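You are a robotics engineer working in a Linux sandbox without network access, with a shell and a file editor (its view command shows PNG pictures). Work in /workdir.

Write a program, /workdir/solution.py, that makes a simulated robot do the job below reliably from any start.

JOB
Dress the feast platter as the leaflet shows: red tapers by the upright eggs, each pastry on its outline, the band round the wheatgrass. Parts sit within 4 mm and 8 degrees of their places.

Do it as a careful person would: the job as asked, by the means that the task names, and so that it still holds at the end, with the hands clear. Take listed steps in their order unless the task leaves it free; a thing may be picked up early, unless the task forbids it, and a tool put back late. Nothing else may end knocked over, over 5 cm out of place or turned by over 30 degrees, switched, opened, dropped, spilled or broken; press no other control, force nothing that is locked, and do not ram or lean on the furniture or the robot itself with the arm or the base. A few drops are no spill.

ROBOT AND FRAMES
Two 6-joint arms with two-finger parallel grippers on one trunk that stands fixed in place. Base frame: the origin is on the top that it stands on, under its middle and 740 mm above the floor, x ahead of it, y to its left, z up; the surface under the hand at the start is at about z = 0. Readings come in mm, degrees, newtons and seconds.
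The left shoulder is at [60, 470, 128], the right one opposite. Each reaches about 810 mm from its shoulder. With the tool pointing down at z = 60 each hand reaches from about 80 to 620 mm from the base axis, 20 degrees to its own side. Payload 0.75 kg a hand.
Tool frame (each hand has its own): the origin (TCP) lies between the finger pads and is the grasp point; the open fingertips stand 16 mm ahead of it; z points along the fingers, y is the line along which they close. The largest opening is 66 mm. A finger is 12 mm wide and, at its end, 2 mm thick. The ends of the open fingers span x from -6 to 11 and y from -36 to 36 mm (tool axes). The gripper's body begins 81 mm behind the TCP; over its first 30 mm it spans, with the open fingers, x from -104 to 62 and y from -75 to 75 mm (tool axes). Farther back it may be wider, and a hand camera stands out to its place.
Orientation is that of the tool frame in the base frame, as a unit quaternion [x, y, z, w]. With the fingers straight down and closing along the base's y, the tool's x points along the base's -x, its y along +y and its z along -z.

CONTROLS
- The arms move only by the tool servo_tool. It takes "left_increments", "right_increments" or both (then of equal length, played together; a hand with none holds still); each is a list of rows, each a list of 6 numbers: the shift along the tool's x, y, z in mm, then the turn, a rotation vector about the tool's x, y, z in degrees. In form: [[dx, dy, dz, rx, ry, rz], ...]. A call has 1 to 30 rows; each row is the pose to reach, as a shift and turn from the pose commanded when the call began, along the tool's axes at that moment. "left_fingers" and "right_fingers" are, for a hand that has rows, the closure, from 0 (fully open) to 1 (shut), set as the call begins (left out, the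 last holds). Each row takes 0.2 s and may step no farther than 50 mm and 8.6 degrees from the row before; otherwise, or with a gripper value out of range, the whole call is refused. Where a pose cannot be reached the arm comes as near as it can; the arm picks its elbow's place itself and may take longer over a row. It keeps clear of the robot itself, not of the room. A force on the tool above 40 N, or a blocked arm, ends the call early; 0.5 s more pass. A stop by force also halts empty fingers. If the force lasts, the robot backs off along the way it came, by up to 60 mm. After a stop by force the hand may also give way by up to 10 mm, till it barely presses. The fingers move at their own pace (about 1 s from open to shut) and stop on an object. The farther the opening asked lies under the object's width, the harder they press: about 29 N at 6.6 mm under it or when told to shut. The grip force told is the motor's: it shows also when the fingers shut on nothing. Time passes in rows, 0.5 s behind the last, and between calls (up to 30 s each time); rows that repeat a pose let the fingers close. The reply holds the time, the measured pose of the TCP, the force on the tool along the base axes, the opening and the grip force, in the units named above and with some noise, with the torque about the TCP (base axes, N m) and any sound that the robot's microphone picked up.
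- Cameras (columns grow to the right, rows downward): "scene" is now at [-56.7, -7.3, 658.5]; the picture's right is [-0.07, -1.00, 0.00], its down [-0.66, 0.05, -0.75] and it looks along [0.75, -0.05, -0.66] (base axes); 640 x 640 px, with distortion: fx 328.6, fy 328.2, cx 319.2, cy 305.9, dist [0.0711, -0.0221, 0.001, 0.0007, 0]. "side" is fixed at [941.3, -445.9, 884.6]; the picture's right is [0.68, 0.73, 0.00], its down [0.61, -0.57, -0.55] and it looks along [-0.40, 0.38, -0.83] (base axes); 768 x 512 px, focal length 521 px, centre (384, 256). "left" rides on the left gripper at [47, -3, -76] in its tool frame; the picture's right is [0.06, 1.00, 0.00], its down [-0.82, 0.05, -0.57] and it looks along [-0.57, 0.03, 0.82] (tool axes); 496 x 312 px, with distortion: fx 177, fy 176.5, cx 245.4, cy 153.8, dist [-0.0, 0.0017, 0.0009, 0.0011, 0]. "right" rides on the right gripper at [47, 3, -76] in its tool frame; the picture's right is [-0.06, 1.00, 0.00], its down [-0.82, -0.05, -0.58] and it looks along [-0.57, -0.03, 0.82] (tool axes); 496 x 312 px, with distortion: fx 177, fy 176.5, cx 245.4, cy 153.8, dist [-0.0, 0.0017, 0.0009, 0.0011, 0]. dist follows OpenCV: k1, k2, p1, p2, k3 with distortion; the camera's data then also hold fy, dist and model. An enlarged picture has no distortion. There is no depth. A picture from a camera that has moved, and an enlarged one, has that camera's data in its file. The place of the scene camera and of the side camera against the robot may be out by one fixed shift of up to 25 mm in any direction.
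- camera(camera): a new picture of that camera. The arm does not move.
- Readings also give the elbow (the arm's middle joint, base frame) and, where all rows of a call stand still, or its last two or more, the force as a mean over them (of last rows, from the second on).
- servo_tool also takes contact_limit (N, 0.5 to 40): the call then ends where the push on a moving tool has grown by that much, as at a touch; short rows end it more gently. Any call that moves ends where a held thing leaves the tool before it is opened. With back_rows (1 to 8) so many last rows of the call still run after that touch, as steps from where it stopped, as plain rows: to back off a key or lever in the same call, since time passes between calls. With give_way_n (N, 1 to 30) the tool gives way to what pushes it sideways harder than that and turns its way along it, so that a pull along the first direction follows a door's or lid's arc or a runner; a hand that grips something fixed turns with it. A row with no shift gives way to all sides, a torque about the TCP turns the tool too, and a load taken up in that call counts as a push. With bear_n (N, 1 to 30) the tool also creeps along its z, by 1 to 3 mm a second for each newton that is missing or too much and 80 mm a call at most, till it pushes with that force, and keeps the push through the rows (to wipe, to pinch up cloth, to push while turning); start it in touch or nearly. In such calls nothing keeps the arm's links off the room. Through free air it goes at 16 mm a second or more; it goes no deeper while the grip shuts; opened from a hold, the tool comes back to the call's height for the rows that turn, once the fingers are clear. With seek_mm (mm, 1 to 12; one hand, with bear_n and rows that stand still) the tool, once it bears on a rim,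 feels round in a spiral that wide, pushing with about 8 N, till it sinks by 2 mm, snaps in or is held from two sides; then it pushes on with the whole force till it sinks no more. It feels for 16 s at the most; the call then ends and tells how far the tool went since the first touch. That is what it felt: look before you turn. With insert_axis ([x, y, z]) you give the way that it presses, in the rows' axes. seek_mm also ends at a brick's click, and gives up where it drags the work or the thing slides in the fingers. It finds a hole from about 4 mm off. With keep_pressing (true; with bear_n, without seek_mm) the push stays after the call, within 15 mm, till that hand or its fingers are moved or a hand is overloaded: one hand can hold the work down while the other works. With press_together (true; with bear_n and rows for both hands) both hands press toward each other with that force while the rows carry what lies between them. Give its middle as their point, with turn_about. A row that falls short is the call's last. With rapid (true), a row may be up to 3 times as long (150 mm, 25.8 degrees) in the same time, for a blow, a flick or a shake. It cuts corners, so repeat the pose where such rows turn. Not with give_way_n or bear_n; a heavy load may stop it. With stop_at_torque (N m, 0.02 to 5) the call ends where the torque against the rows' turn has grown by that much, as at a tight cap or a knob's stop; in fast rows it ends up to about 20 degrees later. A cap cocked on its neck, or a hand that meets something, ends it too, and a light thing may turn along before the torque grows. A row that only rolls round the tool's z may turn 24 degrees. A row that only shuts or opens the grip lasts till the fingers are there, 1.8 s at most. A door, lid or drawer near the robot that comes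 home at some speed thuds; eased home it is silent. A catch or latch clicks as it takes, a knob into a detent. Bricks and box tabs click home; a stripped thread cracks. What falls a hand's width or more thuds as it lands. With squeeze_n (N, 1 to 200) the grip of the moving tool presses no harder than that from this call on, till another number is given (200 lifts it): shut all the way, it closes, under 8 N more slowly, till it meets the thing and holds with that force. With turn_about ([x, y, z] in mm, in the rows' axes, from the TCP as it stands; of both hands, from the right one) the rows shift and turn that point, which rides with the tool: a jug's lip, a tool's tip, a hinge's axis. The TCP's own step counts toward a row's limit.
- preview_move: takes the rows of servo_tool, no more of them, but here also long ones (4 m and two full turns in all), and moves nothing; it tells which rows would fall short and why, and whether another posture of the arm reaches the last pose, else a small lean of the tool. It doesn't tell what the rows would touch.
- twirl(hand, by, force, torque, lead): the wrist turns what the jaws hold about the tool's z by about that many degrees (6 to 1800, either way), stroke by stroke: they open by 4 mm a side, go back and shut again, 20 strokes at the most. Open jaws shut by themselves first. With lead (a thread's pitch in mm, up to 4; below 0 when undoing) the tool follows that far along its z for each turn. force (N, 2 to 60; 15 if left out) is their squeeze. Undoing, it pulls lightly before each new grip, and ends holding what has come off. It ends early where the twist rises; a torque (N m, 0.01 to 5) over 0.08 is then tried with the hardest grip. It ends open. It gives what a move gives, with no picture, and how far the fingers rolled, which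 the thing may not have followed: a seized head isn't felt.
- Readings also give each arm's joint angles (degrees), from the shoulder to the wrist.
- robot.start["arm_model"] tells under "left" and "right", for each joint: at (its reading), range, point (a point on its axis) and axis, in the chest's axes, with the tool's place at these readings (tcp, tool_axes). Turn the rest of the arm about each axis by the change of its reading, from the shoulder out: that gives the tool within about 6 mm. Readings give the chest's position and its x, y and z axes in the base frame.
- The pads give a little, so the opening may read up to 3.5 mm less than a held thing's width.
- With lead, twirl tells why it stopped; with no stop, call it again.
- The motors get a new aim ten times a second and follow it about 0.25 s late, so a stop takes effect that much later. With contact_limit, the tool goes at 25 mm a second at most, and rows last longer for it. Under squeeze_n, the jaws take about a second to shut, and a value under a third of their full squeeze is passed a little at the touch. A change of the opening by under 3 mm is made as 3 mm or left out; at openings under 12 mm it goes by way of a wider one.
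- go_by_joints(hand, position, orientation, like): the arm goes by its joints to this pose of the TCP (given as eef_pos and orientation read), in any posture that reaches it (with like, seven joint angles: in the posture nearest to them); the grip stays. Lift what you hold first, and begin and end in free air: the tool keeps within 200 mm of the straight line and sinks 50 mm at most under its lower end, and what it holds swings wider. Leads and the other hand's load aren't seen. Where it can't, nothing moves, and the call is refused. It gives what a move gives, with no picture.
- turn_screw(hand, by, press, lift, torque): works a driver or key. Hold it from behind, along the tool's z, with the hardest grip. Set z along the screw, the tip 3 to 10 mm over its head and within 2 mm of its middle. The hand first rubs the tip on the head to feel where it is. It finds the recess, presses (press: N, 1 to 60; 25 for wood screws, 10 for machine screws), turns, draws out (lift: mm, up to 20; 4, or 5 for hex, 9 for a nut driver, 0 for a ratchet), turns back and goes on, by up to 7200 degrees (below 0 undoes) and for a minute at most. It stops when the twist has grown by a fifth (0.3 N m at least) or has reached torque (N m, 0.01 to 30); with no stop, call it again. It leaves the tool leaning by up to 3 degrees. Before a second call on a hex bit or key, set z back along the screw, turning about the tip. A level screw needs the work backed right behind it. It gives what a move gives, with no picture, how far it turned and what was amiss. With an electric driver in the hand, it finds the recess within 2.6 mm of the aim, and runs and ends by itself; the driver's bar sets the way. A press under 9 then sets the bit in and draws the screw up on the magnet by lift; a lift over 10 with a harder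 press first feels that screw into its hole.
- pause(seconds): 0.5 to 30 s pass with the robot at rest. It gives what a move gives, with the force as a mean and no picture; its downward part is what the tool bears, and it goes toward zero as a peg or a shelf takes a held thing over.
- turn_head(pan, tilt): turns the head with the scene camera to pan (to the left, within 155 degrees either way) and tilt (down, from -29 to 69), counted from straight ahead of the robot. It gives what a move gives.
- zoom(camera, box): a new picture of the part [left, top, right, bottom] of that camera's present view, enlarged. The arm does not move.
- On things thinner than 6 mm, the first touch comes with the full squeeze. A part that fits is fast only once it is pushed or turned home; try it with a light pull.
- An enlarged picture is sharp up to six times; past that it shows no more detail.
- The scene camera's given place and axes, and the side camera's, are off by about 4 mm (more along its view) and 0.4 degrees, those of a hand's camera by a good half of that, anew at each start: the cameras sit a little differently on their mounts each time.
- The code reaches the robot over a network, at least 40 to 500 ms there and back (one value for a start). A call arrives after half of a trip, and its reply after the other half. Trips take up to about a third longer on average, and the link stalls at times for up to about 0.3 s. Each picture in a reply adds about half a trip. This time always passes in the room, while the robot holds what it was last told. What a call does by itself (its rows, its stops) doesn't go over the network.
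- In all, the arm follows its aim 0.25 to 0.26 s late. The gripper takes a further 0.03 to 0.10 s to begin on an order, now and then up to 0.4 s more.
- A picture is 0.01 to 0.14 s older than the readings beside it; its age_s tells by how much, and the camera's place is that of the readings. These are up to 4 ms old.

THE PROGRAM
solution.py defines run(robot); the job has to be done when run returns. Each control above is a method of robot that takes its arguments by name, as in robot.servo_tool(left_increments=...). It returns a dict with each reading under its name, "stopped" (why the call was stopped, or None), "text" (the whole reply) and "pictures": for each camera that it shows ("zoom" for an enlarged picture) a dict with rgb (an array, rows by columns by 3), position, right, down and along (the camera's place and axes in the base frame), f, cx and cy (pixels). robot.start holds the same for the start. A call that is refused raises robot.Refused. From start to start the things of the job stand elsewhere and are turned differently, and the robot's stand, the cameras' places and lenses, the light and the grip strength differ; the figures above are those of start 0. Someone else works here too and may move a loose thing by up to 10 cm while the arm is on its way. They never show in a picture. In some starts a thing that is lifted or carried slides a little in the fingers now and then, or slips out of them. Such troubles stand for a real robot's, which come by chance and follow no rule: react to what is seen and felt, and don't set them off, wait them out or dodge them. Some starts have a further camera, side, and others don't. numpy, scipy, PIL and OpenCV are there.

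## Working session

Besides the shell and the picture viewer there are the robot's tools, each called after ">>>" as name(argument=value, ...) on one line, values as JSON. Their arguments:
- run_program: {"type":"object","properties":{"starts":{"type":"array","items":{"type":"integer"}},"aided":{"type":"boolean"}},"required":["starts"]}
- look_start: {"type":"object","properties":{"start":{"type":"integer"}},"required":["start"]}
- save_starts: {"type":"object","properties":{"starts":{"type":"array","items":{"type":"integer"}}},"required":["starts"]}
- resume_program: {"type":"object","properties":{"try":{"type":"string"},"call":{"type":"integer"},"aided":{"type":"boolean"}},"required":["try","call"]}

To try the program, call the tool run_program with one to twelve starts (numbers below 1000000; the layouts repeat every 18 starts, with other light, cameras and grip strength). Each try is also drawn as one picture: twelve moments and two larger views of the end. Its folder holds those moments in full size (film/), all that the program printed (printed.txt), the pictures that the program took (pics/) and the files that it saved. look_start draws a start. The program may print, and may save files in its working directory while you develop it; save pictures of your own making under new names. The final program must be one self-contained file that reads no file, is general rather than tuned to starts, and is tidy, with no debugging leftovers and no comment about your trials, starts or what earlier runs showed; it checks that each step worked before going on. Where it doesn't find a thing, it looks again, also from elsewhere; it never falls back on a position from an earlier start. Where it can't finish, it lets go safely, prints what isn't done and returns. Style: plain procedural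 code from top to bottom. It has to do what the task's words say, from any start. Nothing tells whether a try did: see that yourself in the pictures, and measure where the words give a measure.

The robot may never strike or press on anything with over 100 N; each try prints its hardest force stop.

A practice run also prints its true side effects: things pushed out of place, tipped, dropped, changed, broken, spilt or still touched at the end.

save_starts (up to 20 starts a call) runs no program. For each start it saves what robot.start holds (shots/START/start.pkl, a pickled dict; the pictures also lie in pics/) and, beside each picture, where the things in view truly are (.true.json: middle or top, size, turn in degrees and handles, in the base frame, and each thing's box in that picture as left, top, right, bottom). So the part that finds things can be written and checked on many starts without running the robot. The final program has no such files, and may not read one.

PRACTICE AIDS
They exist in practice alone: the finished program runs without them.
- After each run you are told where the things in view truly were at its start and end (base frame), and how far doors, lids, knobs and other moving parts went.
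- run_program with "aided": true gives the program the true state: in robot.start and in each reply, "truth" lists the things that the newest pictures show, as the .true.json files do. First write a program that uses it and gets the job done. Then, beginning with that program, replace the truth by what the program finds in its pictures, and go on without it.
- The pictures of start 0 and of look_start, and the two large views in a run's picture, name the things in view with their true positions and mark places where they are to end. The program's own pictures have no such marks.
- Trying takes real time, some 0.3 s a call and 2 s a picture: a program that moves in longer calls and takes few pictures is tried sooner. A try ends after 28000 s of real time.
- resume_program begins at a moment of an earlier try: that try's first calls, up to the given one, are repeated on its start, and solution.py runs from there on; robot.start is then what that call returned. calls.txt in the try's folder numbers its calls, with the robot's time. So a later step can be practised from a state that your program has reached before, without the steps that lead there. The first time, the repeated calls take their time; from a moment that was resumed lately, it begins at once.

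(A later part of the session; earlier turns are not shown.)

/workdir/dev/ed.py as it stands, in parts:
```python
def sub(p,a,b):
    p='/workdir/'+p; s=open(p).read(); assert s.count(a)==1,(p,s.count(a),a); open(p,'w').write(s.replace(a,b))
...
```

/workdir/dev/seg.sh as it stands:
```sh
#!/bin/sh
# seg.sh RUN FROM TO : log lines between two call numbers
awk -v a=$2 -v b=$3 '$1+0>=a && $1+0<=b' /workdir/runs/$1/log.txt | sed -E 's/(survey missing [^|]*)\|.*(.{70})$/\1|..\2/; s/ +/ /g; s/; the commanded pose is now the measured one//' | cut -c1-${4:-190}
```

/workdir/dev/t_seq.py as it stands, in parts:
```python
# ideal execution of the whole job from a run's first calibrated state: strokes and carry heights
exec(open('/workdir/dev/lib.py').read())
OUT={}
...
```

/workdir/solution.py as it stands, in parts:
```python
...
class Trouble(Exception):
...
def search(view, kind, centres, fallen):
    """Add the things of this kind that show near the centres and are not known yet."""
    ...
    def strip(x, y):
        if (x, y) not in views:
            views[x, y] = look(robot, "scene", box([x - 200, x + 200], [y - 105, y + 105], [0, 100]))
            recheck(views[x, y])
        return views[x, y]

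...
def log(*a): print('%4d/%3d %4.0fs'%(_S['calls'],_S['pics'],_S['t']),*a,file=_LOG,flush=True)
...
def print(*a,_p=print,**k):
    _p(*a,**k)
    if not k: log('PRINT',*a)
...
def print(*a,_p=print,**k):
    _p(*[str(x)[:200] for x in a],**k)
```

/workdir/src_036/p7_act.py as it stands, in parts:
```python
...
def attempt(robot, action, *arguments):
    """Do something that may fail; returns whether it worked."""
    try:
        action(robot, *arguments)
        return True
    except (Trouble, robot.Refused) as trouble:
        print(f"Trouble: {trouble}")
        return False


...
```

View /workdir/runs/036_start448/film.png

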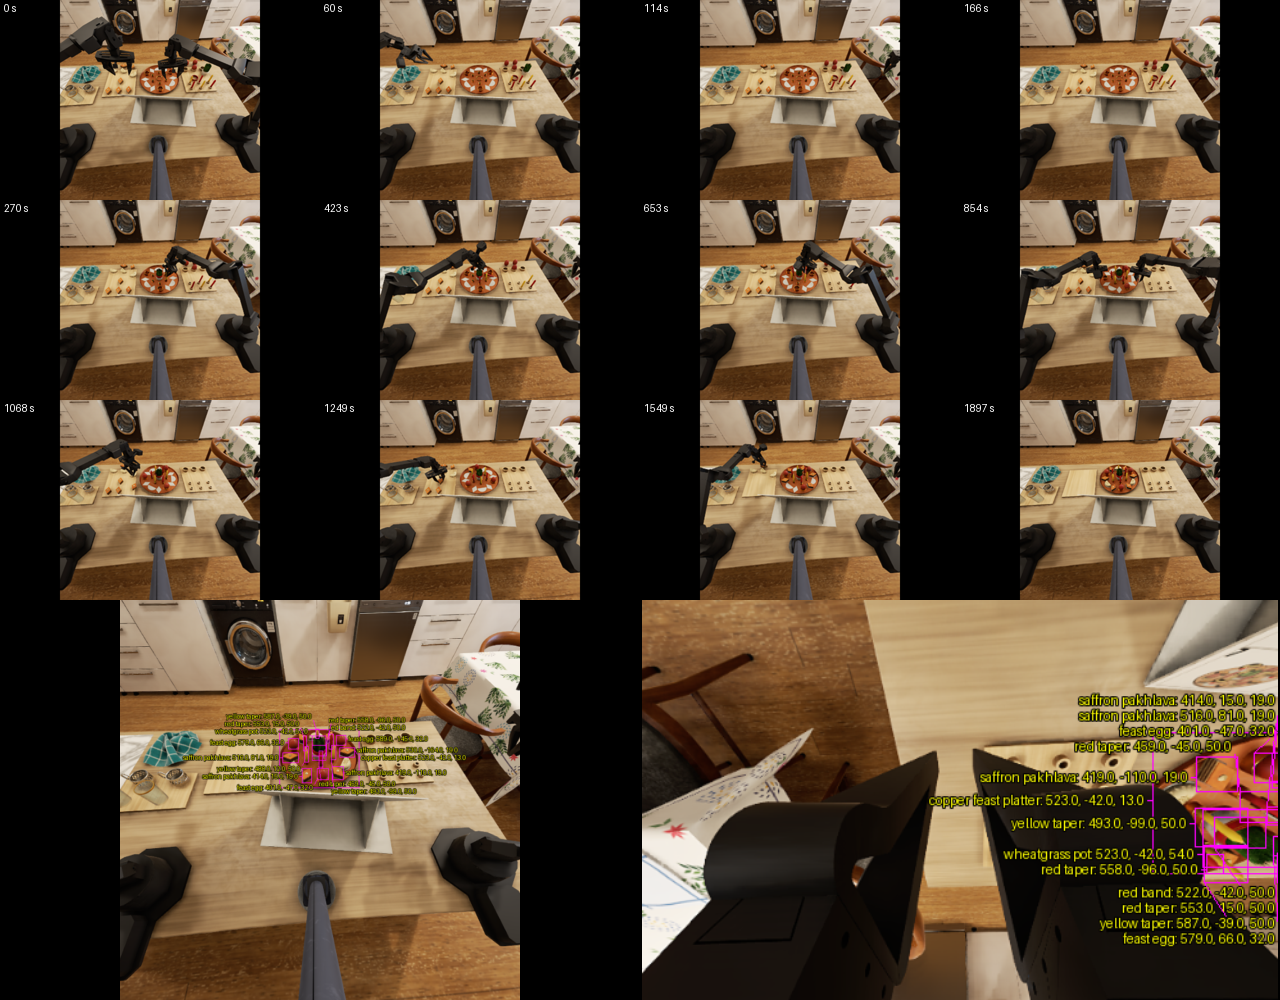

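```bash
cd /workdir && cat src/p2_see.py src/p5_calib.py
```

```text
# ---------------------------------------------------------------- pictures

def given_pose(picture):
    axes = np.array([picture["right"], picture["down"], picture["along"]], float).T
    return frame(picture["position"], Rotation.from_matrix(axes).as_matrix())


def camera_pose(camera):
    return WORLD["scene"] if camera == "scene" else tool(camera) @ ARM[camera]["mount"]


def project(view, points):
    local = apply(inv(view["pose"]), points)
    return local[..., :2] / np.maximum(local[..., 2:], 1) * view["f"] + view["centre"]


def rays(view, pixels):
    local = (np.asarray(pixels, float) - view["centre"]) / view["f"]
    return unit(np.concatenate([local, np.ones(local.shape[:-1] + (1,))], -1) @ view["pose"][:3, :3].T)


def at_height(view, pixels, height):
    """The points at that height which the pixels show."""
    ray, eye = rays(view, pixels), view["pose"][:3, 3]
    return eye + ray * (height - eye[2]) / np.minimum(ray[..., 2:], -1e-3)


def sample(image, pixels):
    """Interpolated values at the pixels, not-a-number outside the picture."""
    flat = pixels.reshape(-1, 2).astype(np.float32) - 0.5
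    grid = np.pad(flat, ((0, 1000 - len(flat) % 1000), (0, 0))).reshape(-1, 1000, 2)
    values = cv2.remap(image, grid[..., 0], grid[..., 1], cv2.INTER_LINEAR, borderValue=(np.nan,) * 4)
    return values.reshape((-1,) + image.shape[2:])[:len(flat)].reshape(pixels.shape[:-1] + image.shape[2:])


def look(robot, camera, points=None):
    """An enlarged picture that takes in the given points, or the whole view."""
    lens = LENS[camera]
    size = np.array(lens["rgb"].shape[1::-1], float)
    middle, share = size / 2, 1.0
    if points is not None:
        local = apply(inv(camera_pose(camera)), points)
        flat = np.clip(local[:, :2] / np.maximum(local[:, 2:], 10), -1.6, 1.6)
        k1, k2 = np.asarray(lens.get("dist", (0, 0)))[:2]
        square = np.sum(flat ** 2, 1, keepdims=True)
        pixels = np.clip(flat * (1 + k1 * square + k2 * square ** 2) * lens["f"] + [lens["cx"], lens["cy"]], 0, size)
        share = np.clip(np.max(np.ptp(pixels, axis=0) / size), 1 / 6, 1)
        middle = np.clip((pixels.min(0) + pixels.max(0)) / 2, share * size / 2, size - share * size / 2)
    window = np.r_[middle - share * size / 2, middle + share * size / 2].round().astype(int).tolist()
    return as_view(camera, robot.zoom(camera=camera, box=window)["pictures"]["zoom"])


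def as_view(camera, picture):
    view = dict(camera=camera, image=picture["rgb"].astype(np.float32) * LENS[camera]["gain"], f=picture["f"],
                centre=np.array([picture["cx"], picture["cy"]]), pose=WORLD["scene"], arms=arm_bodies(camera))
    if camera != "scene":
        view["q"] = link_angles(camera, given_pose(picture) @ inv(ARM[camera]["given_mount"]))
        view["tool"] = tool_at(camera, view["q"])
        view["pose"] = view["tool"] @ ARM[camera]["mount"]
    return view


def around(centre, radius, low=0.0, high=0.0):
    """Points that span an upright cylinder, to aim a picture at."""
    return np.vstack([circle(radius, low, 12), circle(radius, high, 12)]) + [centre[0], centre[1], 0]


def top_view(view, centre, half, height, scale):
    """The picture laid flat at a height: columns run along x, rows along y."""
    ticks = np.arange(-half, half + scale / 2, scale)
    x, y = np.meshgrid(centre[0] + ticks, centre[1] + ticks)
    return sample(view["image"], project(view, np.stack([x, y, np.full(x.shape, height)], -1)))


def edge_points(corners, spacing):
    """Points along a closed anticlockwise outline, and its outward normals there."""
    points, normals = [], []
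    for a, b in zip(corners, np.roll(corners, -1, 0)):
        count = max(1, int(norm(b - a) / spacing))
        points += [a + (b - a) * (k + 0.5) / count for k in range(count)]
        normals += [unit(np.r_[b[1] - a[1], a[0] - b[0], np.zeros(len(a) - 2)])] * count
    return np.array(points), np.array(normals)


def peak_offset(score, offsets):
    """Where each row of scores peaks, between the samples, and how high."""
    k = np.argmax(score[:, 1:-1], 1) + 1
    before, top, after = (score[np.arange(len(k)), k + n] for n in (-1, 0, 1))
    nudge = np.clip(0.5 * (before - after) / np.minimum(before - 2 * top + after, -1e-6), -1, 1)
    return offsets[k] + nudge * (offsets[1] - offsets[0]), top, k


# ---------------------------------------------------------------- the platter

FLOOR = 5.0
DIAMOND_MARK = np.array([[86.2, 0, 0], [122, -21.8, 0], [157.8, 0, 0], [122, 21.8, 0]])
MOON_MARK = np.array([[105.6 + 39 * np.cos(a), 37.3 * np.sin(a), 0] for a in np.radians(np.arange(-90, 91, 7.5))])
MARKS = ([apply(turn("z", a), DIAMOND_MARK) for a in range(30, 360, 60)]
         + [apply(turn("z", a), MOON_MARK) for a in range(0, 360, 120)])
MARK_POINTS, MARK_NORMALS = (np.vstack(part) for part in zip(*[edge_points(mark, 2.5) for mark in MARKS]))


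def warmth(colours):
    """Nought on white and grey, high on copper."""
    return (colours[..., 0] - colours[..., 2]) / (colours[..., 0] + colours[..., 2] + 10)


def mark_edges(view, platter, reach):
    """Find the white outlines' edges near where they are expected."""
    points, normals = apply(platter, MARK_POINTS), MARK_NORMALS @ platter[:3, :3].T
    pixels = project(view, points)
    along = unit(project(view, points + np.cross([0, 0, 0.5], normals)) - pixels)
    across = along[:, ::-1] * [1, -1]
    across *= np.sign(np.sum(across * (project(view, points + 0.5 * normals) - pixels), 1))[:, None]
    offsets = np.arange(-reach - 3, reach + 3.01, 0.5)
    colours = np.nan_to_num(sample(view["image"], pixels[:, None] + across[:, None] * offsets[:, None]))
    warm, lit = warmth(colours), colours[..., 0] > 45
    step = warm[:, 12:] - warm[:, :-12]
    fitting = (warm[:, :-12] < 0.2) & (step > 0.09) & lit[:, :-12] & lit[:, 12:]
    drop = colours[:, 5:-7, 2] - colours[:, 7:-5, 2]
    found, strength, k = peak_offset(drop * cv2.dilate(np.uint8(fitting), np.ones((1, 3))), offsets[6:-6])
    good = (strength > 12) & fitting[np.arange(len(k)), k]
    glare = colours[np.arange(len(k)), k + 12, 2] / (colours[np.arange(len(k)), k, 2] + 1)
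    return good, pixels + across * found[:, None], across, np.clip(glare, 0, 1.2)


def fit_marks(view, platter, spread, reaches):
    """Adjust the platter's pose to one picture; returns it, its information and the edges that agree."""
    start, bias = platter, np.zeros(3)
    prior = np.diag(1 / np.r_[spread, 0.3, 0.3, 1.0] ** 2)
    for reach in reaches:
        good, found, across, glare = mark_edges(view, platter, reach)
        if good.sum() < 12:
            return start, prior[:6, :6], 0
        for _ in range(3):
            def misfit(change):
                wider, blur, shine = bias + change[6:]
                pixels = project(view, apply(platter @ from_row(change[:6]), MARK_POINTS + wider * MARK_NORMALS))
                return (np.sum((pixels - found) * across, 1) + blur + shine * glare)[good]
            error, slope = jacobian(misfit, 9)
            weight = 1 / (0.3 * (1 + (4 * error / reach) ** 2)) ** 2
            information = slope.T @ (slope * weight[:, None]) + prior
            gone = np.r_[to_row(inv(start) @ platter), bias]
            change = -np.linalg.solve(information, slope.T @ (weight * error) + prior @ gone)
            platter, bias = platter @ from_row(change[:6]), bias + change[6:]
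    return platter, inv(inv(information)[:6, :6]), int(np.sum(np.abs(error) < 0.8))


def search_platter(view, centre, half, yaws):
    """The platter's rough pose, by matching its pattern over a wide area."""
    image = np.nan_to_num(top_view(view, centre, half + 180, FLOOR, 3))
    lit, warm = np.float32(image[..., 0] > 45), np.clip(warmth(image), 0.03, 0.55)
    weight = cv2.GaussianBlur(lit, (0, 0), 9) + 1e-3
    flat = lit * (cv2.GaussianBlur(warm * lit, (0, 0), 9) / weight - warm)
    flat /= np.sqrt(cv2.GaussianBlur(flat ** 2, (0, 0), 9) / weight) + 0.05
    best = (-np.inf, None)
    for yaw in yaws:
        pattern = np.zeros((121, 121), np.float32)
        cv2.circle(pattern, (60, 60), 59, 0.4, -1)
        cv2.circle(pattern, (60, 60), 55, -0.4, -1)
        for mark in MARKS:
            cv2.fillPoly(pattern, [np.int32((apply(turn("z", yaw), mark)[:, :2] / 3 + 60) * 16)], 1.0, shift=4)
        _, score, _, at = cv2.minMaxLoc(cv2.matchTemplate(flat, pattern, cv2.TM_CCORR))
        if score > best[0]:
            best = (score, shift(*(np.asarray(centre[:2]) - half + 3 * np.array(at)), FLOOR) @ turn("z", yaw))
    return best[1]


def best_fit(view, guesses):
    return max((fit_marks(view, guess, [20, 20, 20, 5, 5, 5], (16, 12, 8, 6, 4, 3, 2)) for guess in guesses),
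               key=lambda fit: fit[2])


def balance(view, guesses):
    """Set the colour gains of this picture and of its camera so that the outlines come out an even white."""
    casts = np.float32([[1, 1, 1], [0.9, 1, 1.25], [0.85, 1.05, 1.5], [1.1, 1, 0.85]])
    (platter, _, count), cast = max(((best_fit(dict(view, image=view["image"] * cast), guesses), cast)
                                     for cast in casts), key=lambda trial: trial[0][2])
    if count >= 120:
        colours = sample(view["image"], project(view, apply(platter, MARK_POINTS - 5 * MARK_NORMALS)))
        gain = np.float32(200 / np.median(colours[(warmth(colours * cast) < 0.25) & (colours[:, 0] > 60)], 0))
        view["image"], LENS[view["camera"]]["gain"] = view["image"] * gain, LENS[view["camera"]]["gain"] * gain


def level_world(robot):
    """Find the platter and correct the scene camera's pose so that the platter lies level on the table."""
    centre = np.array([510.0, 0])
    for half in (180, 300):
        view = look(robot, "scene", around(centre, half + 150))
        platter = search_platter(view, centre, half, range(-60, 60, 3))
        view = look(robot, "scene", around(platter[:3, 3], 185))
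        balance(view, [platter])
        platter, _, count = fit_marks(view, platter, [10, 10, 20, 1, 1, 3], (16, 10, 6, 3))
        if count > 150:
            break
    else:
        raise Trouble("the platter was not found")
    view = look(robot, "scene", around(platter[:3, 3], 170))
    platter = fit_marks(view, platter, [10, 10, 20, 1, 1, 3], (4, 2, 2))[0]
    level = shift(*platter[:2, 3], FLOOR) @ turn("z", heading(platter[:3, 0]))
    WORLD.update(scene=level @ inv(platter) @ WORLD["scene"], platter=level)


# ---------------------------------------------------------------- calibrating the arms

PARK = {hand: shift(260, -520 * SIDE[hand], 260) @ turn("y", 180) for hand in HANDS}
VIEWPOINTS = np.array([[-14, 28, 48, -29, 95, -64], [-7, -4, 110, 9, 34, -118], [-8, 22, 84, -39, 30, -70],
                       [-18, 39, 51, 38, 101, -30], [-35, 2, 114, 60, 53, -11], [-6, 22, 72, 10, 98, 16],
                       [-2, 22, 85, 46, 33, 74], [-13, 49, 36, 48, 80, 134], [-43, 11, 89, 41, 72, 156]], float)
ARM_DOUBT = np.r_[[3] * 6, 15, 15, 3, 0.6, 0.6, 0.6, 1.5, 1.5, 5, 0.25, 0.25, 0.25]


def take_stock(robot):
    for store in (ARM, LENS, WORLD):
        store.clear()
    for camera in ("scene",) + HANDS:
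        LENS[camera] = dict(robot.start["pictures"][camera], gain=np.ones(3, np.float32))
    WORLD.update(scene=given_pose(LENS["scene"]), platter=shift(510, 0, FLOOR), things=[], boards=[], fixed=[],
                 mirages=[], lost=[], abandoned=[], doubt=0, step=(), slipped=False, finished=False)
    for hand in HANDS:
        ARM[hand] = dict(sent=reading_pose(robot.start, hand), held=None, lag=np.c_[np.zeros(6), -SAG, FRICTION],
                         lag_spread=np.tile(np.diag([0.1, 0.2, 0.1]) ** 2, (6, 1, 1)),
                         given_mount=inv(reading_pose(robot.start, hand)) @ given_pose(LENS[hand]))
        set_errors(hand, np.zeros(18))
    note(robot.start)


def set_errors(hand, errors):
    ARM[hand].update(offsets=errors[:6], mount=ARM[hand]["given_mount"] @ from_row(errors[12:]),
                     base=frame(SHOULDER[hand]) @ from_row(errors[6:12]) @ frame(-SHOULDER[hand]))


def fit_arm(hand, sightings):
    """Fit joint offsets, base and camera mount to the platter poses seen; returns each sighting's misfit."""
    errors, trust = np.zeros(18), np.ones(len(sightings))

    def misfit(change):
        set_errors(hand, errors + change)
        return np.concatenate([root @ to_row(inv(seen) @ inv(tool_at(hand, q) @ ARM[hand]["mount"]) @ WORLD["platter"])
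                               for q, seen, root in sightings])

    for turn_of_fit in range(7):
        error, slope = jacobian(misfit, 18)
        sizes = norm(error.reshape(-1, 6), axis=1)
        if turn_of_fit > 2:
            trust = 1 / (1 + (sizes / 4) ** 2)
        weight = np.repeat(trust, 6)
        errors = errors - np.linalg.solve(slope.T @ (slope * weight[:, None]) + np.diag(ARM_DOUBT ** -2.0),
                                          slope.T @ (weight * error) + errors / ARM_DOUBT ** 2)
    set_errors(hand, errors)
    return sizes


def sight_platter(robot, hand, first):
    """The platter's pose in the hand camera, or nothing where too little of it shows."""
    platter = WORLD["platter"]
    view = look(robot, hand, around(platter[:3, 3], 220 if first else 175))
    yaw = heading(platter[:3, 0])
    guesses = [platter, search_platter(view, platter[:3, 3], 75, yaw + np.arange(-12, 13, 2))]
    if first:
        balance(view, guesses)
    seen, information, count = best_fit(view, guesses)
    if count < 120:
        return []
    spread = 9 * inv(information) + np.diag([0.15] * 3 + [0.04] * 3) ** 2
    return [(view["q"], inv(view["pose"]) @ seen, np.linalg.cholesky(inv(spread)).T)]


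def calibrate(robot, hand):
    """Look at the platter from many postures to learn where this hand truly is."""
    for _ in range(3):
        sightings, before = [], WORLD["platter"]
        facing = SIDE[hand] * heading(before[:3, 3] - SHOULDER[hand])
        for viewpoint in VIEWPOINTS:
            q = viewpoint + [min(facing, 52), 0, 0, 0, 0, 0] - ARM[hand]["offsets"]
            if travel(robot, hand, tool_at(hand, q), must=False):
                sightings += sight_platter(robot, hand, not sightings)
            if sightings:
                sizes = fit_arm(hand, sightings)
        travel(robot, hand, PARK[hand])
        find_platter(robot)
        if sightings and np.sum(sizes < 10) >= 5 and norm(to_row(inv(before) @ WORLD["platter"])) < 1.5:
            return
    raise Trouble(f"the {hand} arm could not be calibrated")
```

```bash
cd /workdir && cat src/p3d_hunt.py; sh dev/seg.sh 036_start442 0 2000 170 | grep -B22 -A6 "could not be lined up"
```

```text
# ---------------------------------------------------------------- finding what lies anyhow

VOXEL = 4.0


def orientations(kind):
    """Turns about its middle that show a thing from all sides."""
    step = 20 if kind in PASTRIES else 9
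    steps = np.arange(41253 // step ** 2)
    axes = turn("z", 137.5 * steps) @ turn("y", np.degrees(np.arccos(1 - 2 * steps / len(steps))))
    spins = turn("z", np.arange(0, {"pakhlava": 180, "shekerbura": 360}.get(kind, 1), step))
    return (axes[:, None] @ spins).reshape(-1, 4, 4) @ frame(-KINDS[kind]["middle"])


def evidence(view, kind, tint, grid):
    """How far the tint stands out at the points of a grid in space, leaving out the look-alikes that are known."""
    small = straightened(view, box(*zip(grid[0, 0, 0], grid[-1, -1, -1])), 1.0, 0)
    free = np.float32(np.isfinite(small["image"][..., 0]))
    for other in WORLD["things"]:
        if look_alike(kind, other["kind"]):
            pixels = project(small, apply(other["pose"], KINDS[other["kind"]]["body"]))
            cv2.fillConvexPoly(free, cv2.convexHull(np.int32(pixels)), 0)
    values = np.float32(tint(np.nan_to_num(small["image"]))) * free
    usual = cv2.GaussianBlur(values, (0, 0), 22) / (cv2.GaussianBlur(free, (0, 0), 22) + 0.01)
    excess = cv2.GaussianBlur((values - np.maximum(usual + 0.05, 0.35)) * free, (0, 0), 1.5)
    return np.nan_to_num(sample(excess, project(small, grid)))


def free_candidates(views, kind, place):
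    """For each way up, the pose near the place where the pictures best show the thing's coats; best first."""
    edge, ways = int(KINDS[kind]["radius"] / VOXEL) + 2, KINDS[kind]["hulls"][0][:, :3]
    shape = (27 if kind == "band" else 16, 53, 53)
    z, x, y = np.indices(np.add(shape, 2 * edge)) - edge
    grid = np.stack([x - 26, y - 26, z + 1], -1) * VOXEL + [*place[:2], 0]
    shown = np.float32([np.maximum(unit(view["pose"][:3, 3] - grid[edge + 6]) @ ways.T, 0) for view in views])
    windows = [sliding_window_view(np.einsum("vxyn,vzxy->nzxy", shown, [evidence(view, kind, tint, grid)
                                                                        for view in views]).copy(), shape, (1, 2, 3))
               for _, _, tint in KINDS[kind]["coats"]]
    middles, found = grid[edge:-edge, edge:-edge, edge:-edge], []
    for pose in orientations(kind):
        score = np.zeros(shape, np.float32)
        score[middles[:, 0, 0, 2] + apply(pose, KINDS[kind]["body"])[:, 2].min() < -3] = -999
        for (points, normals, _), window in zip(KINDS[kind]["coats"], windows):
            cells = np.int32(np.round(apply(pose, points) / VOXEL)) + edge
            for way, (x, y, z) in zip(np.argmax(normals @ pose[:3, :3].T @ ways.T, 1), cells):
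                score += window[way, z, x, y]
        found.append((score.max(), frame(middles[np.unravel_index(np.argmax(score), shape)]) @ pose))
    return [pose for _, pose in sorted(found, key=lambda item: -item[0])]


def free_sight(views, kind, pose):
    """Fit a thing to several pictures at once, from a rough pose and whatever it rests on."""
    bodies, parts = [blockers(view, kind, pose, scenery()) for view in views], ALL_ROUND.get(kind, KINDS[kind]["parts"])
    for reach in (6, 4, 2.5, 1.5, 1.2):
        sightings = [all_edges(view, pose, parts, reach, its) for view, its in zip(views, bodies)]
        pose = adjust(kind, pose, sightings, belief(kind, pose, [4, 4, 4, 8, 8, 8]), reach, [0.5] * len(views))
    clear = np.array([edges["clear"].sum() for edges in sightings])
    borne = clear * [agreement(edges, pose) for edges in sightings]
    share = borne.sum() / max(clear.sum(), 60) + 0.03 * min(0, height_over_ground(kind, pose) + 1.5)
    share *= not overlaps(kind, pose, 7)
    return dict(kind=kind, pose=pose, agreement=share, worth=(share - 0.2) * clear.sum(), witnesses=np.sum(borne > 8),
                view=views[1 + np.argmax(borne[1:])])


def best_free_sight(views, kind, place):
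    """The best fit from the likeliest rough poses, either way up, and from jolts of the best fits so far."""
    centre, dice = frame(KINDS[kind]["middle"]), np.random.default_rng(0)
    flips = centre @ turn("x", [0, 180]) @ inv(centre)
    fits = [free_sight(views, kind, pose @ flip) for pose in free_candidates(views, kind, place)[:8] for flip in flips]
    for k in range(40 if kind in PASTRIES else 10):
        fits.sort(key=lambda seen: -seen["worth"])
        jolt = centre @ from_row(dice.normal(0, [2, 2, 2, 7, 7, 7])) @ inv(centre) @ flips[int(k % 5 == 0)]
        fits.append(free_sight(views, kind, fits[k % 3]["pose"] @ jolt))
    best = max(fits, key=lambda seen: seen["worth"])
    return dict(best, pose=best["pose"] @ flips[int(kind == "band" and best["pose"][2, 2] < 0)])


def viewpoints(hand, place):
    """Clear poses over a place and to both sides of it, leaning as far as needed to keep the elbow well bent."""
    facing, balls = shift(*place[:2], 15) @ turn("z", heading(place - SHOULDER[hand])), obstacles()
    for aside in (0, -130, 130):
        poses = facing @ turn("y", range(0, -46, -5)) @ shift(20, aside, [[130], [170]]) @ turn("y", 180)
        for pose in poses.reshape(-1, 4, 4):
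            q = joints_for(hand, pose)
            if q[2] > 42 and joint_margin(hand, q) > 0 and room_at(hand, q, 14, balls) > 15:
                yield pose
                break


def views_of(robot, place):
    """Pictures of a place from the hands that get near it and from the scene camera."""
    span, views = around(place, 90, 0, 50), []
    for hand in HANDS:
        for pose in viewpoints(hand, place):
            if travel(robot, hand, pose, 14, must=False):
                views.append(look(robot, hand, span))
        park(robot)
    return views + [look(robot, "scene", span)]


def is_perched(kind, pose):
    """Whether a thing at this pose leans on something or lies otherwise than things of its kind do."""
    tilts = [angle_between(way[:3, 2], [0, 0, 1]) for way in [pose, *attitudes(kind, True)]]
    aslant = kind != "egg" and np.abs(np.subtract(tilts[1:], tilts[0])).min() > 4.5
    return aslant or abs(resting(kind, pose)[2, 3] - pose[2, 3]) > 3


def hunt(robot, kind, place):
    """Look from several sides for a thing that lies anyhow near the place; returns whether it was found."""
    for last in (False, True):
        views = views_of(robot, place)
        seen = len(views) > 1 and best_free_sight(views, kind, place)
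        if not seen or seen["agreement"] < 0.25:
            return False
        pose = shift(z=max(0, -height_over_ground(kind, seen["pose"]))) @ seen["pose"]
        sure = seen["agreement"] > 0.87 * LIKENESS[kind] and seen["witnesses"] > 1
        if sure and (last or norm((middle_of(kind, pose) - place)[:2]) < 45):
            how = "" if kind not in PASTRIES or pose[2, 2] > UPRIGHT else "overturned "
            WORLD["things"].append(dict(seen, kind=how + kind, pose=pose, perched=is_perched(kind, pose)))
            return True
        place = middle_of(kind, pose)
    return False


def look_around(robot, kind, place, count):
    """Hunt for a thing at the place, and then at so many of the table's parts, the nearest first."""
    parts = box(WORLD["home"][0, 3] + np.array([-110, 90]), range(-460, 500, 200), [0])
    for spot in [place, *sorted(parts, key=lambda spot: norm(spot - place))[:count]]:
        if not missing(kind) or hunt(robot, kind, spot):
            break
 236/104 379s held r0.47/0.9 s0.94/0.6 gap 11.2 moved [ 0.5 -0. -0.3] [-0.2 0.4 0.4] err [ 0.4 -0.1 -1.4] tilt 0/0
 243/104 387s settle [-2. 0. -1.8] n 6 F [-7.9 -3.7 -1.1]
 244/105 387s held r0.38/0.8 r0.38/0.8 r0.31/0.8 gap 11.2 moved [ 0. -0. 0.] [ 0. -0. 0.] err [ 0.2 0.5 -1.1] tilt 0/0
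 244/105 387s lower 22 False [-2. 0. -1.8] 0.4 deg
 244/105 387s plan yellow taper [568.9 -24.1 25.2] lean 40 40 open None 25 final 1 [570.9 -24.1 5. ]
 244/105 387s route 4 rows top 144
 248/108 390s held r0.46/0.9 s0.94/0.5 gap 11.2 moved [-0.3 -0.1 -0.3] [ 0. -0. 0.] err [ 0.5 -0. -1.4] tilt 0/1
 255/108 398s settle [-1.3 0.7 -3.9] n 6 F [ 9.8 7.3 -2.8]
 256/109 398s held r0.40/0.8 r0.34/0.8 r0.29/0.9 gap 11.2 moved [ 0. -0. -0.] [-0. 0. -0.] err [-0.1 0.2 -1.2] tilt 0/1
 256/109 398s lower 22 False [-1.3 0.7 -3.9] 0.4 deg
 256/109 398s plan yellow taper [569.6 -23.5 23.1] lean 40 40 open None 25 final 1 [570.9 -24.1 5. ]
 256/109 398s route 4 rows top 144
 260/112 400s held r0.50/0.9 s0.94/0.5 gap 11.2 moved [-0.1 0.1 -0.1] [-0.1 -0. 0.2] err [ 0.2 0.4 -1.4] tilt 0/0
 267/112 409s settle [-1.6 -0.3 -1.9] n 6 F [-3.5 -1.7 -2.6]
 268/113 409s held r0.41/0.8 r0.43/0.8 r0.34/0.8 gap 11.2 moved [0. 0. 0.] [0. 0. 0.] err [ 0.6 0.3 -1.2] tilt 0/0
 268/113 409s lower 22 False [-1.6 -0.3 -1.9] 0.3 deg
 268/113 409s plan yellow taper [569.3 -24.4 25.1] lean 40 40 open None 25 final 1 [570.9 -24.1 5. ]
 268/113 409s route 4 rows top 144
 272/116 411s held r0.47/0.9 s0.95/0.5 gap 11.2 moved [ 0.2 0.1 -0.4] [ 0.1 -0. -0.2] err [ 0.7 -0.2 -1.2] tilt 0/0
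 279/116 420s settle [ 1.4 -0.1 1.7] n 6 F [2.7 1.9 1.4]
 280/117 420s held r0.45/0.9 r0.31/0.8 r0.29/0.9 gap 11.2 moved [-0. -0. 0.] [0. 0. 0.] err [ 0.2 -0.7 -0.6] tilt 0/1
 280/117 420s lower 22 False [ 1.4 -0.1 1.7] 0.3 deg
 280/117 420s PRINT Trouble: the yellow taper could not be lined up
 282/117 423s fingers {'right': (0.0, 11.2, 7.7)}
 282/117 423s plan yellow taper [572.3 -24.3 28.7] lean 40 40 open None 25 final 1 [ 525. -310. 10.]
 282/117 423s route 17 rows top 148
 286/120 427s held r0.73/0.9 s0.82/0.8 gap 11.2 moved [-0.4 0.3 0.6] [-0.2 0. 0.2] err [ 0.2 -0.2 -0.9] tilt 0/1
 287/120 430s settle [ 0.4 -0.4 0.6] n 0 F [ 0.7 -1.7 2.9]
 288/121 430s held r0.64/0.9 gap 11.2 moved [-0. -0. -0.] [-0. 0. -0.] err [ 0.8 0.3 -0.7] tilt 0/1
```

```bash
cd /workdir && python3 - <<'E'
import re,glob,numpy as np
for f in sorted(glob.glob('runs/0[1-3]*/log.txt')):
    for l in open(f):
        m=re.search(r'platter moved \[(.*)\]',l)
        if m:
            v=np.array(m.group(1).split(),float)
            if np.hypot(*v[:2])>20: print(f,l.strip())
E
python3 - <<'E'
import sys; sys.path.insert(0,'/workdir/dev')
from ed import *
sub('src/p7_act.py','''    """Do something that may fail; returns whether it worked."""''','''    """Do something that may fail, on the table or in making sense of a picture; returns whether it worked."""''')
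sub('src/p7_act.py','except (Trouble, robot.Refused) as trouble:','except (Trouble, robot.Refused, ValueError, cv2.error) as trouble:')
E
cd /workdir && ./build.sh && python3 dev/lint.py; awk 'length>120' solution.py; grep -n "open(\|pickle\|truth\|import " solution.py; grep -n "#" solution.py | grep -v "# -----"; python3 -c "import numpy as np; print(np.linalg.LinAlgError.__mro__)"
```

```text
runs/016_start4/log.txt 710/265 1429s   platter moved [-79.  -29.6 -28.9]
runs/021_start10/log.txt 474/227  878s   platter moved [ 3.8 22.9 12.3]
runs/021_start10/log.txt 488/231  900s   platter moved [-3.1 25.9 11.5]
runs/021_start10/log.txt 502/235  922s   platter moved [-15.4  27.4  12.3]
runs/021_start10/log.txt 516/239  944s   platter moved [-24.4  23.8  12.5]
runs/021_start10/log.txt 530/243  966s   platter moved [-24.4  13.8  10.4]
runs/021_start10/log.txt 545/247  989s   platter moved [-28.6   6.7  12.7]
runs/021_start10/log.txt 584/269 1118s   platter moved [-29.8   2.6  11.1]
runs/021_start10/log.txt 607/275 1156s   platter moved [-24.2 -10.2   9. ]
runs/021_start10/log.txt 621/279 1176s   platter moved [-22.9 -15.2   9. ]
runs/021_start28/log.txt 806/300 1295s   platter moved [-20.2   5.3   7.4]
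runs/021_start28/log.txt 831/306 1331s   platter moved [-22.6  -2.8   8.2]
runs/021_start28/log.txt 872/320 1392s   platter moved [-22.3 -11.8   9.8]
runs/021_start28/log.txt 884/322 1408s   platter moved [-18.6 -11.3   6.8]
runs/021_start33/log.txt 1198/443 2101s   platter moved [ -1.4 -22.    9.2]
runs/021_start46/log.txt 406/171  813s   platter moved [-3.3 25.7  9.7]
runs/021_start46/log.txt 421/175  836s   platter moved [-5.6 25.4  9.3]
runs/021_start46/log.txt 436/179  860s   platter moved [-6.3 23.4  8.1]
runs/021_start46/log.txt 571/234 1115s   platter moved [-19.5  16.6   9.2]
runs/021_start46/log.txt 625/249 1225s   platter moved [-22.2   7.9   9.6]
runs/021_start46/log.txt 653/261 1278s   platter moved [-29.9   6.   12.5]
runs/021_start46/log.txt 719/285 1400s   platter moved [-24.3  -8.7  10.9]
runs/021_start46/log.txt 733/289 1421s   platter moved [-24.6 -13.5   9.3]
runs/021_start46/log.txt 748/293 1443s   platter moved [-21.1 -15.1   8.1]
runs/021_start46/log.txt 771/297 1477s   platter moved [-16.9 -18.7   7.5]
runs/021_start46/log.txt 801/310 1530s   platter moved [-14.5 -17.    6.7]
2466 solution.py
unused ['run']
6:import itertools
8:import cv2
9:import numpy as np
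10:from numpy.lib.stride_tricks import sliding_window_view
11:from scipy.spatial import ConvexHull
12:from scipy.spatial.transform import Rotation
745:# A fallen pastry counts as overturned when it is taken by its sides, as upended when by its top and base.
976:# For a thing in a fitting: how high it sits, the height on it at which it is held, and its play there.
1314:            # Only the exact shape in both pictures tells an egg's ends apart.
1823:# The ways that a pastry can be tipped and still fall on its base, gentlest first: towards which side, and how far.
(<class 'numpy.linalg.LinAlgError'>, <class 'ValueError'>, <class 'Exception'>, <class 'BaseException'>, <class 'object'>)
```

```bash
cd /workdir && rm -rf src_037 && cp -r src src_037 && cp solution.py solution_037.py && md5sum solution.py
```

```text
f0d68a4ef121054620c14881dcc7a83e  solution.py
```

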